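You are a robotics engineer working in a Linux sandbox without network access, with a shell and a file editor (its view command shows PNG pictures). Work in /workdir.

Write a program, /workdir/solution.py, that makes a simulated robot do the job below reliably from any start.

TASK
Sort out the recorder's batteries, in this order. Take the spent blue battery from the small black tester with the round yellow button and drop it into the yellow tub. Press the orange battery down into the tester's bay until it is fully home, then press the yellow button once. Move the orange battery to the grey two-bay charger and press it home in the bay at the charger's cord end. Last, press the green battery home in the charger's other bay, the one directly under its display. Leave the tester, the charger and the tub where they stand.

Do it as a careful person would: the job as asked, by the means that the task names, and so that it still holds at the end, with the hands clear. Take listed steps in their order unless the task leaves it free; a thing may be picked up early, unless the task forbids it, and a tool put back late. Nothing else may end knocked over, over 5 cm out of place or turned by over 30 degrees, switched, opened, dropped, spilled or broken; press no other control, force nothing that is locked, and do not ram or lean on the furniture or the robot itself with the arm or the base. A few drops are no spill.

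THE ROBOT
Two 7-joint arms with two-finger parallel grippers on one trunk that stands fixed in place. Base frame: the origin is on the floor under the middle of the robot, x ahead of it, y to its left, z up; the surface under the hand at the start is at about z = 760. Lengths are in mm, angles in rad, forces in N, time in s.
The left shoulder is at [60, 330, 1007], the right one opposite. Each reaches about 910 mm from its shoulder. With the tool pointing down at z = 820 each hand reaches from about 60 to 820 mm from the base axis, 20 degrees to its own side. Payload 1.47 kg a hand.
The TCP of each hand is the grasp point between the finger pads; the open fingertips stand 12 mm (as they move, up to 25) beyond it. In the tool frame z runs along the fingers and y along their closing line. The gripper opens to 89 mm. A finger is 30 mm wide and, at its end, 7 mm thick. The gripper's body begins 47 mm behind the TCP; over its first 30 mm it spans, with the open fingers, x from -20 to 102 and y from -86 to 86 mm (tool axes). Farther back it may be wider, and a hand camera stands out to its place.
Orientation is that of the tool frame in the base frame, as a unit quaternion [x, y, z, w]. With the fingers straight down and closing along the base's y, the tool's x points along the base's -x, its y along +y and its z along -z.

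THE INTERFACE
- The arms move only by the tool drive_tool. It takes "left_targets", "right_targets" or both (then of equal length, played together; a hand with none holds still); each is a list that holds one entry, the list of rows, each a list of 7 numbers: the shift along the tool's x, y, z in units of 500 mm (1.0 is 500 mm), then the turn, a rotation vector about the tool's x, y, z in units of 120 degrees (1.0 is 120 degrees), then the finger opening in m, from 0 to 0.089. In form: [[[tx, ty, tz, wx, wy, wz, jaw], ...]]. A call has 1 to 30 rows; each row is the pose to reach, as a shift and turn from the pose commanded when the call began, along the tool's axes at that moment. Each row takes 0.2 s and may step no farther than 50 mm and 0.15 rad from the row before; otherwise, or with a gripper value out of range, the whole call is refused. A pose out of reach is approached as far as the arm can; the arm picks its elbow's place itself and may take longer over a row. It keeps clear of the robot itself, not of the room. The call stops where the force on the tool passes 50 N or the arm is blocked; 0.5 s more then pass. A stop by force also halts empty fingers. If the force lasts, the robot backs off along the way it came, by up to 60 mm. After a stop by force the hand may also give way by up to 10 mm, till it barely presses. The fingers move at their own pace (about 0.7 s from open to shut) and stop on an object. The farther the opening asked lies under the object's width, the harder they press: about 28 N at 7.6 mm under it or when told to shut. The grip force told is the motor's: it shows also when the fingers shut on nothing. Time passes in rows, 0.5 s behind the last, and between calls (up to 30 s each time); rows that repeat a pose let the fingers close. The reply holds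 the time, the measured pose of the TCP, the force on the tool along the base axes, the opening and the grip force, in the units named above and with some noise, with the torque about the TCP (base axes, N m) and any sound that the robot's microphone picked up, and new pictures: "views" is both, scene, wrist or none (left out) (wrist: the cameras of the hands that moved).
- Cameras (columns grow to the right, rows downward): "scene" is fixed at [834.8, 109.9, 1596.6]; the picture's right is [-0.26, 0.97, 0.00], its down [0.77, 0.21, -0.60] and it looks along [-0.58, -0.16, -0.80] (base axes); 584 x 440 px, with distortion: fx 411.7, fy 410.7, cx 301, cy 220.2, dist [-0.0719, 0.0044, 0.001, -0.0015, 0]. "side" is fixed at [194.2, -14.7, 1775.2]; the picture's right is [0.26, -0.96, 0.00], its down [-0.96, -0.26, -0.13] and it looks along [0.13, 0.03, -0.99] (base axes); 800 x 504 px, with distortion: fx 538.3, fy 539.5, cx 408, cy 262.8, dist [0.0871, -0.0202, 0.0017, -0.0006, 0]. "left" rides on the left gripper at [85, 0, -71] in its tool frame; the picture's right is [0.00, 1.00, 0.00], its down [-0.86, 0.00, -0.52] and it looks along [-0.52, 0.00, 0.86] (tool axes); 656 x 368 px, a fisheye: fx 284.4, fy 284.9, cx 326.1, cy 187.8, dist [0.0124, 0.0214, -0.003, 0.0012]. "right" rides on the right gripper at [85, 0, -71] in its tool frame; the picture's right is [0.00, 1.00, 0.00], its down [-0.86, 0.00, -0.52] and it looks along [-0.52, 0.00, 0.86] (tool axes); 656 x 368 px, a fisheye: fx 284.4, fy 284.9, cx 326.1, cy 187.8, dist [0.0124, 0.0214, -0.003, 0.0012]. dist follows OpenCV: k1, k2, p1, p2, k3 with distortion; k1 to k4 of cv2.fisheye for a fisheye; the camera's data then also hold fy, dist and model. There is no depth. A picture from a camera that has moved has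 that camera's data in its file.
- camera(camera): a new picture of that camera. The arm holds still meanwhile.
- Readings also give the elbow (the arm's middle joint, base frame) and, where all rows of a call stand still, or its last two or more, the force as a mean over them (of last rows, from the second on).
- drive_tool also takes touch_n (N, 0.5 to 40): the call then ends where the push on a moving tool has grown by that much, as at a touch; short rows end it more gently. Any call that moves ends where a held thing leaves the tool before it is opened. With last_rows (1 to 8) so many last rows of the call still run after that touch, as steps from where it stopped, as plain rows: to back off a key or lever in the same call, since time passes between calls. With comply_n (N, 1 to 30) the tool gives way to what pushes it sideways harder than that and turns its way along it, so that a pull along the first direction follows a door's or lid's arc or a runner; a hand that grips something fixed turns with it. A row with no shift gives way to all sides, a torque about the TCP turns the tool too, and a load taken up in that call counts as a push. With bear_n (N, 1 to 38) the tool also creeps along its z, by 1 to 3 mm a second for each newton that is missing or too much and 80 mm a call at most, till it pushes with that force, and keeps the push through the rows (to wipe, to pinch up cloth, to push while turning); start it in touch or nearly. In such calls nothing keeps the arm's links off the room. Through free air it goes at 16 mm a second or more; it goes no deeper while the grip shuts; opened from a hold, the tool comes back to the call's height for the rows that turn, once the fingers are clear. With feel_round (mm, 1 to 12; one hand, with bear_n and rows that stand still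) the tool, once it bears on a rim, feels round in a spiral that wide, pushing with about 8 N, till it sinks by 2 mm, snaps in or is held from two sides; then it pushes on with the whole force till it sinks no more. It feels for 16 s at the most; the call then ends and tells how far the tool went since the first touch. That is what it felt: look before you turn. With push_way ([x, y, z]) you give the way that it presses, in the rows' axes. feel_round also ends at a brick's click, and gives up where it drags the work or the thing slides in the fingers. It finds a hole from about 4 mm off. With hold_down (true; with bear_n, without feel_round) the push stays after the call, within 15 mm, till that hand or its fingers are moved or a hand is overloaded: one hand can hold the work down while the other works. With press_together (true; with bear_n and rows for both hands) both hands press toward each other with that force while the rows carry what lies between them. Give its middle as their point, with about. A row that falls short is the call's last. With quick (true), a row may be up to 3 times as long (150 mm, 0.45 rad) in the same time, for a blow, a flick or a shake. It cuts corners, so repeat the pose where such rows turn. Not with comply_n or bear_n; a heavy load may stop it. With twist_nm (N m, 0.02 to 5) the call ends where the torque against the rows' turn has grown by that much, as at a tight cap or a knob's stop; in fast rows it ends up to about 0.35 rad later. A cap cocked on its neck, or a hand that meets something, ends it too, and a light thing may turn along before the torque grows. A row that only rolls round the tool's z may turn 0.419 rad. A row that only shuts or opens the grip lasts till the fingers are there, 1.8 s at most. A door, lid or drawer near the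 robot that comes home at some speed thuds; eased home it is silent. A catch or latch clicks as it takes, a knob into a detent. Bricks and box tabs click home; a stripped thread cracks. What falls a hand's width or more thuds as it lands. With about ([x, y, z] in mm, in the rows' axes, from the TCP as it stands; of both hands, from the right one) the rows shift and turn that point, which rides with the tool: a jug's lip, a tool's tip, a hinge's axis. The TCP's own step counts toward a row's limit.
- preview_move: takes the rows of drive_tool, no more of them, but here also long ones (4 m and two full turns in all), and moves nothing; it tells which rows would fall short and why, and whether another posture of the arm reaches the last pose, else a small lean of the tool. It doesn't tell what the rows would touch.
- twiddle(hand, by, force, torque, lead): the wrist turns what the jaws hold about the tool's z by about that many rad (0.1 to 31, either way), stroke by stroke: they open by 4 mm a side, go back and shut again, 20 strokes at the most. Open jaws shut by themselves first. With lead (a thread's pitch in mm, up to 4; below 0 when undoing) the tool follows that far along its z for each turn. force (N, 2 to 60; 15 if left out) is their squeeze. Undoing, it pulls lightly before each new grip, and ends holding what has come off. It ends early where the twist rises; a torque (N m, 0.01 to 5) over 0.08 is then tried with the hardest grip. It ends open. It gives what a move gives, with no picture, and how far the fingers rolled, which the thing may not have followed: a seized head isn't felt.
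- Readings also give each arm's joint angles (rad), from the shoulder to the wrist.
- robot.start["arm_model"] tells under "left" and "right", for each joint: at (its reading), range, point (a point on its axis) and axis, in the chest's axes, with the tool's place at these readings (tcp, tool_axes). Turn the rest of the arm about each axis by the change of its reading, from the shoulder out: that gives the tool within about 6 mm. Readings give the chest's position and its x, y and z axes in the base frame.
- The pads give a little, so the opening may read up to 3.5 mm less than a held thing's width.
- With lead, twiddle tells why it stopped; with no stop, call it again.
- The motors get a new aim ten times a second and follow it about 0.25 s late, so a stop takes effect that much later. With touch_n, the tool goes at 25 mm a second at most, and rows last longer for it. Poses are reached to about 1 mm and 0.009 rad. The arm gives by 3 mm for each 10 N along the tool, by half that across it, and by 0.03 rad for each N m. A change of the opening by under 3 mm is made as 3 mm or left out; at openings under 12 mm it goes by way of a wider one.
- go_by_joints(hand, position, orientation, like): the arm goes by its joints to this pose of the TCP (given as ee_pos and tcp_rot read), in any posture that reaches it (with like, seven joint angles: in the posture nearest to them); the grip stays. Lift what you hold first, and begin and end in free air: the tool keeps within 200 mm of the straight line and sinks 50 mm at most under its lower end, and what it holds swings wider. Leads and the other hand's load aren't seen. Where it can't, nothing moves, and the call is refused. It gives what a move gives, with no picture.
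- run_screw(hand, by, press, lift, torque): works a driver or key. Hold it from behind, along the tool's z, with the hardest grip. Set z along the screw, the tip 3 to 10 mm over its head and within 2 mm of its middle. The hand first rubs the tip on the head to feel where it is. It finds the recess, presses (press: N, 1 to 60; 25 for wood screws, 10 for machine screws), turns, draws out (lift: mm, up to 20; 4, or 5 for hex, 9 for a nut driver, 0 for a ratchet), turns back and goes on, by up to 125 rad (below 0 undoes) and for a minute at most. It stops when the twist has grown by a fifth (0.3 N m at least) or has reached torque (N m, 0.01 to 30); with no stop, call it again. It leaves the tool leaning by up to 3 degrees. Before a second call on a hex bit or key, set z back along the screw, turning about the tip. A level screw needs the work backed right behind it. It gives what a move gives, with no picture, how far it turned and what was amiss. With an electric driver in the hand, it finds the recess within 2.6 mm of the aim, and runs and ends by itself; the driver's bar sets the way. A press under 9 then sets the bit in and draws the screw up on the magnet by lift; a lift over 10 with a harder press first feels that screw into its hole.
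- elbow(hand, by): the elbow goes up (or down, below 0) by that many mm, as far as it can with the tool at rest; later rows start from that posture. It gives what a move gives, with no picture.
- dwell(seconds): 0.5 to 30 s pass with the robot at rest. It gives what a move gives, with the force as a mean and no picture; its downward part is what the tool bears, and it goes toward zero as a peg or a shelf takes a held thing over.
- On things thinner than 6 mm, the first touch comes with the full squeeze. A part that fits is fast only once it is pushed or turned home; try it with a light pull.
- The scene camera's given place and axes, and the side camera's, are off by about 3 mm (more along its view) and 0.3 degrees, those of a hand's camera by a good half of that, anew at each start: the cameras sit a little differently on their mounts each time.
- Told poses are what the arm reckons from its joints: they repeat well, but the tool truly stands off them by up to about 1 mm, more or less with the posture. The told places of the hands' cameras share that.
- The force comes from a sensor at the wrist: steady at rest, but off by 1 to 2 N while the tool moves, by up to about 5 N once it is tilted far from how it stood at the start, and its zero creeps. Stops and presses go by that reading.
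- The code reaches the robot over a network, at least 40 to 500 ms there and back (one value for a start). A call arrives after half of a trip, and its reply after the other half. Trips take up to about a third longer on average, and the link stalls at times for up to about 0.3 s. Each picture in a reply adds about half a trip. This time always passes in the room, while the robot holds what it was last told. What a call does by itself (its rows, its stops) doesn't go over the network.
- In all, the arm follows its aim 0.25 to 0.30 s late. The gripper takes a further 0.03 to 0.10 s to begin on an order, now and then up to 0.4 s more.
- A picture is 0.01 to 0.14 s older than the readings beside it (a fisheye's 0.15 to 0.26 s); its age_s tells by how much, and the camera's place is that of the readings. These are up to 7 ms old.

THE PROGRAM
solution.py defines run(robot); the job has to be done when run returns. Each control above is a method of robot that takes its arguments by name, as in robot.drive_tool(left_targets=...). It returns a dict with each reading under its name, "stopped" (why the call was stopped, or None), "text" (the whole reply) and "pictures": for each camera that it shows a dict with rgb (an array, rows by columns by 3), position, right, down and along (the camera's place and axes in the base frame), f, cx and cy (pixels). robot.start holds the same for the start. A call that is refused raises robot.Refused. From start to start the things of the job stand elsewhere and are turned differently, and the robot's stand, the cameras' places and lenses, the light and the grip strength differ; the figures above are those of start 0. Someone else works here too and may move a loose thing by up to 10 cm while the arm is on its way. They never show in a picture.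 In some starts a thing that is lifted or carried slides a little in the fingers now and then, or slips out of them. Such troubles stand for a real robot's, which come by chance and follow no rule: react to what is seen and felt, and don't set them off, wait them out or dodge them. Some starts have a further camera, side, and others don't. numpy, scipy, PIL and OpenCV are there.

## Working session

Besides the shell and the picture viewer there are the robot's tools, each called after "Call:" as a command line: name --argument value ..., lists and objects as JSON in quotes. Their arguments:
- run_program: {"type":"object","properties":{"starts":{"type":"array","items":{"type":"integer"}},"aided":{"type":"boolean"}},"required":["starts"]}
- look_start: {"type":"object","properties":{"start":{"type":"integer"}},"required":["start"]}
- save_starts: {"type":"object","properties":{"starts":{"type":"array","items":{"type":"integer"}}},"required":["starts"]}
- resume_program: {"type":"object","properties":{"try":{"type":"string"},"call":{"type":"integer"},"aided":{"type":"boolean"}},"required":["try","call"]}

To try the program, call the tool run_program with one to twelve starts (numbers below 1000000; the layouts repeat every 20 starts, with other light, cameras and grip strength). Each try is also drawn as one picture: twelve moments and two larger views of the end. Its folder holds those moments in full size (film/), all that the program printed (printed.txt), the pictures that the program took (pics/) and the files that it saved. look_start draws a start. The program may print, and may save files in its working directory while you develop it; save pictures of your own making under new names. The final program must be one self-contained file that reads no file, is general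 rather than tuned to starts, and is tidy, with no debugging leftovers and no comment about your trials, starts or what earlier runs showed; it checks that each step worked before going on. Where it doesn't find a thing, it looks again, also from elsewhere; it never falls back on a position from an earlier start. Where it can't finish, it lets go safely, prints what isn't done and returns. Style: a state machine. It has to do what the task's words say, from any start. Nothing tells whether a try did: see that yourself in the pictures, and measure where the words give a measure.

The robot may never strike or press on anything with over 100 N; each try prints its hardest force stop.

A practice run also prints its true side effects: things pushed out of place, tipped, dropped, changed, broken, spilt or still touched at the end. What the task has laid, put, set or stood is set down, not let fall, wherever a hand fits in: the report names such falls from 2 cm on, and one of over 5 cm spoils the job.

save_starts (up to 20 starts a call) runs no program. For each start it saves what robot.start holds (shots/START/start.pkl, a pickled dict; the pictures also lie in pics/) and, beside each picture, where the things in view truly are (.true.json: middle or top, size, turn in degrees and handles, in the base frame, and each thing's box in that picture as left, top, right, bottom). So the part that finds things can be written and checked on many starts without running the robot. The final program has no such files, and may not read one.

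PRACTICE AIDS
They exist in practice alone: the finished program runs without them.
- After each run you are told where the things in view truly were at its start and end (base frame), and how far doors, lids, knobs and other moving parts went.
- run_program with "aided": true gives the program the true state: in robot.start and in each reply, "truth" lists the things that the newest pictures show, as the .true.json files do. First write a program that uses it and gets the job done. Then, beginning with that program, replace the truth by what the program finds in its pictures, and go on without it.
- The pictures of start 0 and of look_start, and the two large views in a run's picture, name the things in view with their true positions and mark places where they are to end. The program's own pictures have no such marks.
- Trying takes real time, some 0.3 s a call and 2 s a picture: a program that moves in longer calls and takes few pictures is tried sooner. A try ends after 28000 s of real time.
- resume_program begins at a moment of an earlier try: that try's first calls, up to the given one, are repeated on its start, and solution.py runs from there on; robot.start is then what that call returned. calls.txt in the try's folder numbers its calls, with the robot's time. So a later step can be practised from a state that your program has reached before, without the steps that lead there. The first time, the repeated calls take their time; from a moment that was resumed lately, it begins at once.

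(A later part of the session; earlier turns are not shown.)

Call:
run_program --starts '[100,101,102,103,104,105,106,107,108,109]'

```text
start 100: the program ran to its end; ended at 344 s after 183 calls; force stops 0; side effects: none; picture: runs/043_start100/film.png
truly, at the start (base frame, mm): alkaline battery middle [519.0, -90.0, 779.0], turned 90.0 degrees; used battery tub middle [295.0, -41.0, 803.0], turned 96.0 degrees; rechargeable battery middle [438.0, -125.0, 767.0], turned 150.0 degrees; tester bay top [519.0, -90.0, 771.0], turned 90.0 degrees; test key middle [549.0, -69.0, 781.0], slid to -0.0 (shut 0.0, open 1.0); rear charger bay top [437.0, 48.0, 777.0], turned 94.0 degrees; rechargeable battery middle [585.0, 117.0, 767.0], turned -24.0 degrees; front charger bay top [459.0, 50.0, 777.0], turned 94.0 degrees; headphones middle [371.0, -250.0, 800.0], turned 90.0 degrees; battery charger plug middle [287.0, 112.0, 828.0], turned 90.0 degrees; card backup drive plug middle [287.0, 208.0, 828.0], turned 90.0 degrees; card backup drive cord middle [350.0, 232.0, 768.0]; battery charger cord middle [344.0, 81.0, 768.0]; copy key middle [504.0, 248.0, 792.0], slid to -0.0 (shut 0.0, open 1.0); card backup drive middle [480.0, 250.0, 776.0], turned 85.0 degrees; battery tester middle [540.0, -90.0, 770.0], turned 90.0 degrees
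truly, at the end (base frame, mm): alkaline battery middle [296.0, -43.0, 771.0], turned 130.0 degrees; used battery tub middle [295.0, -41.0, 803.0], turned 96.0 degrees; rechargeable battery middle [438.0, 48.0, 785.0], turned 94.0 degrees; tester bay top [519.0, -91.0, 771.0], turned 90.0 degrees; test key middle [549.0, -69.0, 781.0], slid to -0.0 (shut 0.0, open 1.0); rear charger bay top [438.0, 47.0, 777.0], turned 94.0 degrees; rechargeable battery middle [460.0, 49.0, 785.0], turned 94.0 degrees; front charger bay top [460.0, 49.0, 777.0], turned 94.0 degrees; card backup drive plug middle [287.0, 208.0, 828.0], turned 90.0 degrees; headphones middle [371.0, -250.0, 800.0], turned 90.0 degrees; card backup drive cord middle [350.0, 232.0, 768.0]; headphone cable middle [379.0, -469.0, 762.0]; copy key middle [504.0, 248.0, 792.0], slid to -0.0 (shut 0.0, open 1.0); battery charger plug middle [287.0, 112.0, 828.0], turned 90.0 degrees; card backup drive middle [480.0, 250.0, 776.0], turned 85.0 degrees; headphone plug middle [496.0, -540.0, 764.0], turned 90.0 degrees
truly, parts that move: test key slides from 0 (shut) to 1 (open) mm: -0 at the start, -0 to 1 on the way, -0 at the end; copy key slides from 0 (shut) to 1 (open) mm: -0 at the start, -0 to -0 on the way, -0 at the end
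The job is done.

start 101: the program ran to its end; ended at 359 s after 192 calls; force stops 0; side effects: none; picture: runs/043_start101/film.png
truly, at the start (base frame, mm): alkaline battery middle [519.0, -190.0, 779.0], turned 90.0 degrees; used battery tub middle [324.0, -133.0, 803.0], turned 103.0 degrees; rechargeable battery middle [421.0, -221.0, 767.0], turned 49.0 degrees; tester bay top [519.0, -190.0, 771.0], turned 90.0 degrees; test key middle [549.0, -169.0, 781.0], slid to -0.0 (shut 0.0, open 1.0); rear charger bay top [437.0, -52.0, 777.0], turned 94.0 degrees; rechargeable battery middle [524.0, 20.0, 767.0], turned 20.0 degrees; front charger bay top [459.0, -50.0, 777.0], turned 94.0 degrees; card backup drive plug middle [287.0, 108.0, 828.0], turned 90.0 degrees; battery charger plug middle [287.0, 12.0, 828.0], turned 90.0 degrees; copy key middle [504.0, 148.0, 792.0], slid to -0.0 (shut 0.0, open 1.0); headphones middle [371.0, -350.0, 800.0], turned 90.0 degrees; card backup drive middle [480.0, 150.0, 776.0], turned 85.0 degrees; battery charger middle [465.0, -50.0, 773.0], turned 94.0 degrees; card backup drive cord middle [350.0, 132.0, 768.0]; battery charger cord middle [344.0, -19.0, 768.0]
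truly, at the end (base frame, mm): alkaline battery middle [325.0, -138.0, 771.0], turned 129.0 degrees; used battery tub middle [324.0, -133.0, 803.0], turned 103.0 degrees; rechargeable battery middle [439.0, -50.0, 785.0], turned 94.0 degrees; tester bay top [518.0, -189.0, 771.0], turned 91.0 degrees; test key middle [548.0, -168.0, 781.0], slid to -0.0 (shut 0.0, open 1.0); rear charger bay top [439.0, -50.0, 777.0], turned 94.0 degrees; rechargeable battery middle [461.0, -49.0, 785.0], turned 94.0 degrees; front charger bay top [461.0, -48.0, 777.0], turned 94.0 degrees; headphones middle [371.0, -350.0, 800.0], turned 90.0 degrees; card backup drive plug middle [287.0, 108.0, 828.0], turned 90.0 degrees; card backup drive cord middle [350.0, 132.0, 768.0]; headphone cable middle [379.0, -569.0, 762.0]; copy key middle [504.0, 148.0, 792.0], slid to -0.0 (shut 0.0, open 1.0); card backup drive middle [480.0, 150.0, 776.0], turned 85.0 degrees; battery tester middle [539.0, -189.0, 770.0], turned 91.0 degrees; battery charger plug middle [287.0, 12.0, 828.0], turned 90.0 degrees
truly, parts that move: test key slides from 0 (shut) to 1 (open) mm: -0 at the start, -0 to 1.1 on the way, -0 at the end; copy key slides from 0 (shut) to 1 (open) mm: -0 at the start, -0 to -0 on the way, -0 at the end; power switch slides from 0 (shut) to 9 (open) mm: 0 at the start, 0 to 0 on the way, 0 at the end
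The job is done.

start 102: the program ran to its end; ended at 373 s after 208 calls; force stops 0; side effects: none; picture: runs/043_start102/film.png
truly, at the start (base frame, mm): alkaline battery middle [469.0, -190.0, 779.0], turned 90.0 degrees; used battery tub middle [261.0, -136.0, 803.0], turned -121.0 degrees; rechargeable battery middle [390.0, -242.0, 767.0], turned -28.0 degrees; tester bay top [469.0, -190.0, 771.0], turned 90.0 degrees; test key middle [499.0, -169.0, 781.0], slid to -0.0 (shut 0.0, open 1.0); rear charger bay top [387.0, -52.0, 777.0], turned 94.0 degrees; rechargeable battery middle [469.0, 31.0, 767.0], turned -80.0 degrees; front charger bay top [409.0, -50.0, 777.0], turned 94.0 degrees; headphones middle [321.0, -350.0, 800.0], turned 90.0 degrees; battery charger plug middle [237.0, 12.0, 828.0], turned 90.0 degrees; card backup drive plug middle [237.0, 108.0, 828.0], turned 90.0 degrees; battery tester middle [490.0, -190.0, 770.0], turned 90.0 degrees; card flap middle [735.0, -417.0, 836.0], turned to -0.0 degrees (shut 0.0, open 140.0); recorder cradle middle [723.0, -433.0, 800.0], turned -169.0 degrees; microphone cable middle [689.0, -533.0, 810.0]; headphone cable middle [329.0, -570.0, 762.0]
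truly, at the end (base frame, mm): alkaline battery middle [259.0, -134.0, 771.0], turned 131.0 degrees; used battery tub middle [261.0, -136.0, 803.0], turned -121.0 degrees; rechargeable battery middle [388.0, -52.0, 785.0], turned 94.0 degrees; tester bay top [469.0, -190.0, 771.0], turned 90.0 degrees; test key middle [499.0, -169.0, 781.0], slid to -0.0 (shut 0.0, open 1.0); rear charger bay top [387.0, -51.0, 777.0], turned 94.0 degrees; rechargeable battery middle [410.0, -50.0, 785.0], turned 94.0 degrees; front charger bay top [409.0, -50.0, 777.0], turned 94.0 degrees; headphones middle [321.0, -350.0, 800.0], turned 90.0 degrees; card backup drive plug middle [237.0, 108.0, 828.0], turned 90.0 degrees; copy key middle [454.0, 148.0, 792.0], slid to -0.0 (shut 0.0, open 1.0); card backup drive middle [430.0, 150.0, 776.0], turned 85.0 degrees; card backup drive cord middle [300.0, 132.0, 768.0]; battery tester middle [490.0, -190.0, 770.0], turned 90.0 degrees; headphone cable middle [329.0, -570.0, 762.0]; battery tray middle [580.0, 250.0, 767.0], turned 90.0 degrees
truly, parts that move: test key slides from 0 (shut) to 1 (open) mm: -0 at the start, -0 to 1.2 on the way, -0 at the end; card flap turns from 0 (shut) to 140 (open) degrees: -0 at the start, -0 to -0 on the way, -0 at the end; copy key slides from 0 (shut) to 1 (open) mm: -0 at the start, -0 to -0 on the way, -0 at the end; power switch slides from 0 (shut) to 9 (open) mm: 0 at the start, 0 to 0 on the way, 0 at the end
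The job is done.

start 103: the program ran to its end; ended at 342 s after 189 calls; force stops 0; side effects: none; picture: runs/043_start103/film.png
truly, at the start (base frame, mm): alkaline battery middle [569.0, -140.0, 779.0], turned 90.0 degrees; used battery tub middle [354.0, -149.0, 803.0], turned -165.0 degrees; rechargeable battery middle [484.0, -91.0, 767.0], turned -6.0 degrees; tester bay top [569.0, -140.0, 771.0], turned 90.0 degrees; test key middle [599.0, -119.0, 781.0], slid to -0.0 (shut 0.0, open 1.0); rear charger bay top [487.0, -2.0, 777.0], turned 94.0 degrees; rechargeable battery middle [718.0, 120.0, 767.0], turned 8.0 degrees; front charger bay top [509.0, 0.0, 777.0], turned 94.0 degrees; card backup drive plug middle [337.0, 158.0, 828.0], turned 90.0 degrees; battery charger plug middle [337.0, 62.0, 828.0], turned 90.0 degrees; headphones middle [421.0, -300.0, 800.0], turned 90.0 degrees; card backup drive cord middle [400.0, 182.0, 768.0]; battery charger cord middle [394.0, 31.0, 768.0]; copy key middle [554.0, 198.0, 792.0], slid to -0.0 (shut 0.0, open 1.0); card backup drive middle [530.0, 200.0, 776.0], turned 85.0 degrees; battery charger middle [515.0, 0.0, 773.0], turned 94.0 degrees
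truly, at the end (base frame, mm): alkaline battery middle [350.0, -146.0, 771.0], turned 110.0 degrees; used battery tub middle [354.0, -149.0, 803.0], turned -165.0 degrees; rechargeable battery middle [488.0, -2.0, 785.0], turned 94.0 degrees; tester bay top [567.0, -140.0, 771.0], turned 91.0 degrees; test key middle [597.0, -119.0, 781.0], slid to -0.0 (shut 0.0, open 1.0); rear charger bay top [488.0, -3.0, 777.0], turned 94.0 degrees; rechargeable battery middle [510.0, -1.0, 785.0], turned 94.0 degrees; front charger bay top [510.0, -2.0, 777.0], turned 94.0 degrees; headphones middle [421.0, -300.0, 800.0], turned 90.0 degrees; card backup drive plug middle [337.0, 158.0, 828.0], turned 90.0 degrees; card backup drive cord middle [400.0, 182.0, 768.0]; headphone cable middle [429.0, -519.0, 762.0]; battery charger plug middle [337.0, 62.0, 828.0], turned 90.0 degrees; card backup drive middle [530.0, 200.0, 776.0], turned 85.0 degrees; copy key middle [554.0, 198.0, 792.0], slid to -0.0 (shut 0.0, open 1.0); headphone plug middle [546.0, -590.0, 764.0], turned 90.0 degrees
truly, parts that move: test key slides from 0 (shut) to 1 (open) mm: -0 at the start, -0 to 1.2 on the way, -0 at the end; copy key slides from 0 (shut) to 1 (open) mm: -0 at the start, -0 to -0 on the way, -0 at the end; desk stand clutch turns from 0 (shut) to 120 (open) degrees: 0 at the start, 0 to 0 on the way, 0 at the end; desk stand column slides from 0 (shut) to 65 (open) mm: -0 at the start, -0 to -0 on the way, -0 at the end; red wing screw turns from 0 (shut) to 120 (open) degrees: 0 at the start, 0 to 0 on the way, 0 at the end
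The job is done.

start 104: the program ran to its end; ended at 323 s after 187 calls; force stops 0; side effects: none; picture: runs/043_start104/film.png
truly, at the start (base frame, mm): alkaline battery middle [469.0, -140.0, 779.0], turned 90.0 degrees; used battery tub middle [240.0, -134.0, 803.0], turned -40.0 degrees; rechargeable battery middle [350.0, -109.0, 767.0], turned 131.0 degrees; tester bay top [469.0, -140.0, 771.0], turned 90.0 degrees; test key middle [499.0, -119.0, 781.0], slid to -0.0 (shut 0.0, open 1.0); rear charger bay top [387.0, -2.0, 777.0], turned 94.0 degrees; rechargeable battery middle [456.0, 100.0, 767.0], turned -174.0 degrees; front charger bay top [409.0, 0.0, 777.0], turned 94.0 degrees; headphones middle [321.0, -300.0, 800.0], turned 90.0 degrees; battery charger plug middle [237.0, 62.0, 828.0], turned 90.0 degrees; card backup drive plug middle [237.0, 158.0, 828.0], turned 90.0 degrees; battery charger middle [415.0, 0.0, 773.0], turned 94.0 degrees; copy key middle [454.0, 198.0, 792.0], slid to -0.0 (shut 0.0, open 1.0); battery charger cord middle [294.0, 31.0, 768.0]; battery tester middle [490.0, -140.0, 770.0], turned 90.0 degrees; card backup drive middle [430.0, 200.0, 776.0], turned 85.0 degrees
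truly, at the end (base frame, mm): alkaline battery middle [238.0, -132.0, 771.0], turned 129.0 degrees; used battery tub middle [240.0, -134.0, 803.0], turned -40.0 degrees; rechargeable battery middle [386.0, -2.0, 785.0], turned 94.0 degrees; tester bay top [470.0, -140.0, 771.0], turned 92.0 degrees; test key middle [500.0, -119.0, 781.0], slid to -0.0 (shut 0.0, open 1.0); rear charger bay top [387.0, -2.0, 777.0], turned 94.0 degrees; rechargeable battery middle [409.0, -1.0, 785.0], turned 94.0 degrees; front charger bay top [409.0, 0.0, 777.0], turned 94.0 degrees; headphones middle [321.0, -300.0, 800.0], turned 90.0 degrees; card backup drive plug middle [237.0, 158.0, 828.0], turned 90.0 degrees; copy key middle [454.0, 198.0, 792.0], slid to -0.0 (shut 0.0, open 1.0); card backup drive middle [430.0, 200.0, 776.0], turned 85.0 degrees; card backup drive cord middle [300.0, 182.0, 768.0]; headphone cable middle [329.0, -519.0, 762.0]; battery charger plug middle [237.0, 62.0, 828.0], turned 90.0 degrees; battery tray middle [580.0, 300.0, 767.0], turned 90.0 degrees
truly, parts that move: test key slides from 0 (shut) to 1 (open) mm: -0 at the start, -0 to 0.8 on the way, -0 at the end; copy key slides from 0 (shut) to 1 (open) mm: -0 at the start, -0 to -0 on the way, -0 at the end
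The job is done.

start 105: the program ran to its end; ended at 346 s after 185 calls; force stops 0; side effects: none; picture: runs/043_start105/film.png
truly, at the start (base frame, mm): alkaline battery middle [519.0, -140.0, 779.0], turned 90.0 degrees; used battery tub middle [276.0, -147.0, 803.0], turned 167.0 degrees; rechargeable battery middle [394.0, -148.0, 767.0], turned 27.0 degrees; tester bay top [519.0, -140.0, 771.0], turned 90.0 degrees; test key middle [549.0, -119.0, 781.0], slid to -0.0 (shut 0.0, open 1.0); rear charger bay top [437.0, -2.0, 777.0], turned 94.0 degrees; rechargeable battery middle [585.0, 44.0, 767.0], turned 66.0 degrees; front charger bay top [459.0, 0.0, 777.0], turned 94.0 degrees; battery charger plug middle [287.0, 62.0, 828.0], turned 90.0 degrees; card backup drive plug middle [287.0, 158.0, 828.0], turned 90.0 degrees; headphones middle [371.0, -300.0, 800.0], turned 90.0 degrees; battery charger cord middle [344.0, 31.0, 768.0]; copy key middle [504.0, 198.0, 792.0], slid to -0.0 (shut 0.0, open 1.0); card backup drive cord middle [350.0, 182.0, 768.0]; card backup drive middle [480.0, 200.0, 776.0], turned 85.0 degrees; battery charger middle [465.0, 0.0, 773.0], turned 94.0 degrees
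truly, at the end (base frame, mm): alkaline battery middle [276.0, -147.0, 771.0], turned 131.0 degrees; used battery tub middle [276.0, -147.0, 803.0], turned 167.0 degrees; rechargeable battery middle [438.0, -2.0, 785.0], turned 94.0 degrees; tester bay top [520.0, -141.0, 771.0], turned 90.0 degrees; test key middle [550.0, -120.0, 781.0], slid to -0.0 (shut 0.0, open 1.0); rear charger bay top [438.0, -3.0, 777.0], turned 94.0 degrees; rechargeable battery middle [459.0, 0.0, 785.0], turned 94.0 degrees; front charger bay top [460.0, -1.0, 777.0], turned 94.0 degrees; headphones middle [371.0, -300.0, 800.0], turned 90.0 degrees; card backup drive plug middle [287.0, 158.0, 828.0], turned 90.0 degrees; card backup drive cord middle [350.0, 182.0, 768.0]; headphone cable middle [379.0, -520.0, 762.0]; copy key middle [504.0, 198.0, 792.0], slid to -0.0 (shut 0.0, open 1.0); card backup drive middle [480.0, 200.0, 776.0], turned 85.0 degrees; battery charger plug middle [287.0, 62.0, 828.0], turned 90.0 degrees; headphone plug middle [496.0, -590.0, 764.0], turned 90.0 degrees
truly, parts that move: test key slides from 0 (shut) to 1 (open) mm: -0 at the start, -0 to 1.1 on the way, -0 at the end; copy key slides from 0 (shut) to 1 (open) mm: -0 at the start, -0 to -0 on the way, -0 at the end; record key slides from 0 (shut) to 1 (open) mm: -0 at the start, -0 to -0 on the way, -0 at the end
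The job is done.

start 106: the program ran to its end; ended at 396 s after 184 calls; force stops 0; side effects: none; picture: runs/043_start106/film.png
truly, at the start (base frame, mm): alkaline battery middle [519.0, -190.0, 779.0], turned 90.0 degrees; used battery tub middle [300.0, -127.0, 803.0], turned -77.0 degrees; rechargeable battery middle [394.0, -212.0, 767.0], turned 1.0 degrees; tester bay top [519.0, -190.0, 771.0], turned 90.0 degrees; test key middle [549.0, -169.0, 781.0], slid to -0.0 (shut 0.0, open 1.0); rear charger bay top [437.0, -52.0, 777.0], turned 94.0 degrees; rechargeable battery middle [486.0, 61.0, 767.0], turned -97.0 degrees; front charger bay top [459.0, -50.0, 777.0], turned 94.0 degrees; battery charger plug middle [287.0, 12.0, 828.0], turned 90.0 degrees; card backup drive plug middle [287.0, 108.0, 828.0], turned 90.0 degrees; battery charger cord middle [344.0, -19.0, 768.0]; card backup drive cord middle [350.0, 132.0, 768.0]; copy key middle [504.0, 148.0, 792.0], slid to -0.0 (shut 0.0, open 1.0); card backup drive middle [480.0, 150.0, 776.0], turned 85.0 degrees; battery charger middle [465.0, -50.0, 773.0], turned 94.0 degrees; headphones middle [371.0, -350.0, 800.0], turned 90.0 degrees
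truly, at the end (base frame, mm): alkaline battery middle [301.0, -131.0, 771.0], turned 131.0 degrees; used battery tub middle [300.0, -127.0, 803.0], turned -77.0 degrees; rechargeable battery middle [438.0, -52.0, 785.0], turned 93.0 degrees; tester bay top [518.0, -189.0, 771.0], turned 90.0 degrees; test key middle [548.0, -168.0, 781.0], slid to -0.0 (shut 0.0, open 1.0); rear charger bay top [437.0, -52.0, 777.0], turned 94.0 degrees; rechargeable battery middle [459.0, -50.0, 785.0], turned 94.0 degrees; front charger bay top [459.0, -50.0, 777.0], turned 94.0 degrees; headphones middle [371.0, -350.0, 800.0], turned 90.0 degrees; card backup drive plug middle [287.0, 108.0, 828.0], turned 90.0 degrees; card backup drive cord middle [350.0, 132.0, 768.0]; headphone cable middle [379.0, -569.0, 762.0]; copy key middle [504.0, 149.0, 792.0], slid to -0.0 (shut 0.0, open 1.0); card backup drive middle [480.0, 151.0, 776.0], turned 85.0 degrees; battery tester middle [539.0, -189.0, 770.0], turned 90.0 degrees; battery charger plug middle [287.0, 12.0, 828.0], turned 90.0 degrees
truly, parts that move: test key slides from 0 (shut) to 1 (open) mm: -0 at the start, -0 to 0.7 on the way, -0 at the end; copy key slides from 0 (shut) to 1 (open) mm: -0 at the start, -0 to -0 on the way, -0 at the end; power switch slides from 0 (shut) to 9 (open) mm: 0 at the start, 0 to 0 on the way, 0 at the end
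The job is done.

start 107: the program ran to its end; ended at 331 s after 183 calls; force stops 0; side effects: none; picture: runs/043_start107/film.png
truly, at the start (base frame, mm): alkaline battery middle [569.0, -90.0, 779.0], turned 90.0 degrees; used battery tub middle [372.0, -52.0, 803.0], turned 110.0 degrees; rechargeable battery middle [462.0, -57.0, 767.0], turned 89.0 degrees; tester bay top [569.0, -90.0, 771.0], turned 90.0 degrees; test key middle [599.0, -69.0, 781.0], slid to -0.0 (shut 0.0, open 1.0); rear charger bay top [487.0, 48.0, 777.0], turned 94.0 degrees; rechargeable battery middle [701.0, 217.0, 767.0], turned 33.0 degrees; front charger bay top [509.0, 50.0, 777.0], turned 94.0 degrees; battery charger plug middle [337.0, 112.0, 828.0], turned 90.0 degrees; card backup drive plug middle [337.0, 208.0, 828.0], turned 90.0 degrees; battery charger cord middle [394.0, 81.0, 768.0]; card backup drive cord middle [400.0, 232.0, 768.0]; headphones middle [421.0, -250.0, 800.0], turned 90.0 degrees; battery charger middle [515.0, 50.0, 773.0], turned 94.0 degrees; copy key middle [554.0, 248.0, 792.0], slid to -0.0 (shut 0.0, open 1.0); card backup drive middle [530.0, 250.0, 776.0], turned 85.0 degrees
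truly, at the end (base frame, mm): alkaline battery middle [368.0, -50.0, 771.0], turned 131.0 degrees; used battery tub middle [372.0, -52.0, 803.0], turned 110.0 degrees; rechargeable battery middle [488.0, 49.0, 785.0], turned 94.0 degrees; tester bay top [567.0, -90.0, 771.0], turned 90.0 degrees; test key middle [597.0, -69.0, 781.0], slid to -0.0 (shut 0.0, open 1.0); rear charger bay top [487.0, 48.0, 777.0], turned 94.0 degrees; rechargeable battery middle [510.0, 49.0, 785.0], turned 94.0 degrees; front charger bay top [509.0, 49.0, 777.0], turned 94.0 degrees; card backup drive plug middle [337.0, 208.0, 828.0], turned 90.0 degrees; headphones middle [421.0, -250.0, 800.0], turned 90.0 degrees; card backup drive cord middle [400.0, 232.0, 768.0]; battery charger plug middle [337.0, 112.0, 828.0], turned 90.0 degrees; headphone cable middle [429.0, -469.0, 762.0]; card backup drive middle [530.0, 250.0, 776.0], turned 85.0 degrees; copy key middle [554.0, 248.0, 792.0], slid to -0.0 (shut 0.0, open 1.0); battery charger cord middle [394.0, 81.0, 768.0]
truly, parts that move: test key slides from 0 (shut) to 1 (open) mm: -0 at the start, -0 to 1 on the way, -0 at the end; copy key slides from 0 (shut) to 1 (open) mm: -0 at the start, -0 to -0 on the way, -0 at the end; desk stand clutch turns from 0 (shut) to 120 (open) degrees: 0 at the start, 0 to 0 on the way, 0 at the end; desk stand column slides from 0 (shut) to 65 (open) mm: -0 at the start, -0 to -0 on the way, -0 at the end
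The job is done.

start 108: the program ran to its end; ended at 345 s after 184 calls; force stops 0; side effects: none; picture: runs/043_start108/film.png
truly, at the start (base frame, mm): alkaline battery middle [519.0, -90.0, 779.0], turned 90.0 degrees; used battery tub middle [338.0, -71.0, 803.0], turned -107.0 degrees; rechargeable battery middle [448.0, -60.0, 767.0], turned 149.0 degrees; tester bay top [519.0, -90.0, 771.0], turned 90.0 degrees; test key middle [549.0, -69.0, 781.0], slid to -0.0 (shut 0.0, open 1.0); rear charger bay top [437.0, 48.0, 777.0], turned 94.0 degrees; rechargeable battery middle [576.0, 122.0, 767.0], turned -25.0 degrees; front charger bay top [459.0, 50.0, 777.0], turned 94.0 degrees; battery charger plug middle [287.0, 112.0, 828.0], turned 90.0 degrees; card backup drive plug middle [287.0, 208.0, 828.0], turned 90.0 degrees; headphones middle [371.0, -250.0, 800.0], turned 90.0 degrees; battery charger cord middle [344.0, 81.0, 768.0]; battery charger middle [465.0, 50.0, 773.0], turned 94.0 degrees; card backup drive cord middle [350.0, 232.0, 768.0]; copy key middle [504.0, 248.0, 792.0], slid to -0.0 (shut 0.0, open 1.0); card backup drive middle [480.0, 250.0, 776.0], turned 85.0 degrees
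truly, at the end (base frame, mm): alkaline battery middle [340.0, -77.0, 771.0], turned 123.0 degrees; used battery tub middle [338.0, -72.0, 803.0], turned -108.0 degrees; rechargeable battery middle [438.0, 47.0, 785.0], turned 95.0 degrees; tester bay top [518.0, -92.0, 771.0], turned 91.0 degrees; test key middle [547.0, -71.0, 781.0], slid to -0.0 (shut 0.0, open 1.0); rear charger bay top [438.0, 47.0, 777.0], turned 94.0 degrees; rechargeable battery middle [460.0, 49.0, 785.0], turned 94.0 degrees; front charger bay top [460.0, 49.0, 777.0], turned 94.0 degrees; card backup drive plug middle [287.0, 208.0, 828.0], turned 90.0 degrees; headphones middle [371.0, -250.0, 800.0], turned 90.0 degrees; card backup drive cord middle [350.0, 232.0, 768.0]; headphone cable middle [379.0, -470.0, 762.0]; copy key middle [504.0, 248.0, 792.0], slid to -0.0 (shut 0.0, open 1.0); battery charger plug middle [287.0, 112.0, 828.0], turned 90.0 degrees; card backup drive middle [480.0, 250.0, 776.0], turned 85.0 degrees; headphone plug middle [496.0, -540.0, 764.0], turned 90.0 degrees
truly, parts that move: test key slides from 0 (shut) to 1 (open) mm: -0 at the start, -0 to 0.9 on the way, -0 at the end; copy key slides from 0 (shut) to 1 (open) mm: -0 at the start, -0 to -0 on the way, -0 at the end
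The job is done.

start 109: the program ran to its end; ended at 317 s after 183 calls; force stops 0; side effects: none; picture: runs/043_start109/film.png
truly, at the start (base frame, mm): alkaline battery middle [519.0, -90.0, 779.0], turned 90.0 degrees; used battery tub middle [295.0, -24.0, 803.0], turned -62.0 degrees; rechargeable battery middle [424.0, -41.0, 767.0], turned 72.0 degrees; tester bay top [519.0, -90.0, 771.0], turned 90.0 degrees; test key middle [549.0, -69.0, 781.0], slid to -0.0 (shut 0.0, open 1.0); rear charger bay top [437.0, 48.0, 777.0], turned 94.0 degrees; rechargeable battery middle [609.0, 95.0, 767.0], turned -83.0 degrees; front charger bay top [459.0, 50.0, 777.0], turned 94.0 degrees; battery charger plug middle [287.0, 112.0, 828.0], turned 90.0 degrees; card backup drive plug middle [287.0, 208.0, 828.0], turned 90.0 degrees; battery charger cord middle [344.0, 81.0, 768.0]; headphones middle [371.0, -250.0, 800.0], turned 90.0 degrees; battery charger middle [465.0, 50.0, 773.0], turned 94.0 degrees; card backup drive cord middle [350.0, 232.0, 768.0]; copy key middle [504.0, 248.0, 792.0], slid to -0.0 (shut 0.0, open 1.0); card backup drive middle [480.0, 250.0, 776.0], turned 85.0 degrees
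truly, at the end (base frame, mm): alkaline battery middle [298.0, -30.0, 771.0], turned 129.0 degrees; used battery tub middle [295.0, -24.0, 803.0], turned -62.0 degrees; rechargeable battery middle [438.0, 47.0, 785.0], turned 94.0 degrees; tester bay top [517.0, -91.0, 771.0], turned 91.0 degrees; test key middle [547.0, -70.0, 781.0], slid to -0.0 (shut 0.0, open 1.0); rear charger bay top [437.0, 48.0, 777.0], turned 94.0 degrees; rechargeable battery middle [459.0, 50.0, 785.0], turned 94.0 degrees; front charger bay top [459.0, 49.0, 777.0], turned 94.0 degrees; card backup drive plug middle [287.0, 208.0, 828.0], turned 90.0 degrees; headphones middle [371.0, -250.0, 800.0], turned 90.0 degrees; card backup drive cord middle [350.0, 232.0, 768.0]; headphone cable middle [379.0, -470.0, 762.0]; copy key middle [504.0, 248.0, 792.0], slid to -0.0 (shut 0.0, open 1.0); card backup drive middle [480.0, 250.0, 776.0], turned 85.0 degrees; battery charger plug middle [287.0, 112.0, 828.0], turned 90.0 degrees; headphone plug middle [496.0, -540.0, 764.0], turned 90.0 degrees
truly, parts that move: test key slides from 0 (shut) to 1 (open) mm: -0 at the start, -0 to 0.8 on the way, -0 at the end; copy key slides from 0 (shut) to 1 (open) mm: -0 at the start, -0 to -0 on the way, -0 at the end
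The job is done.
```

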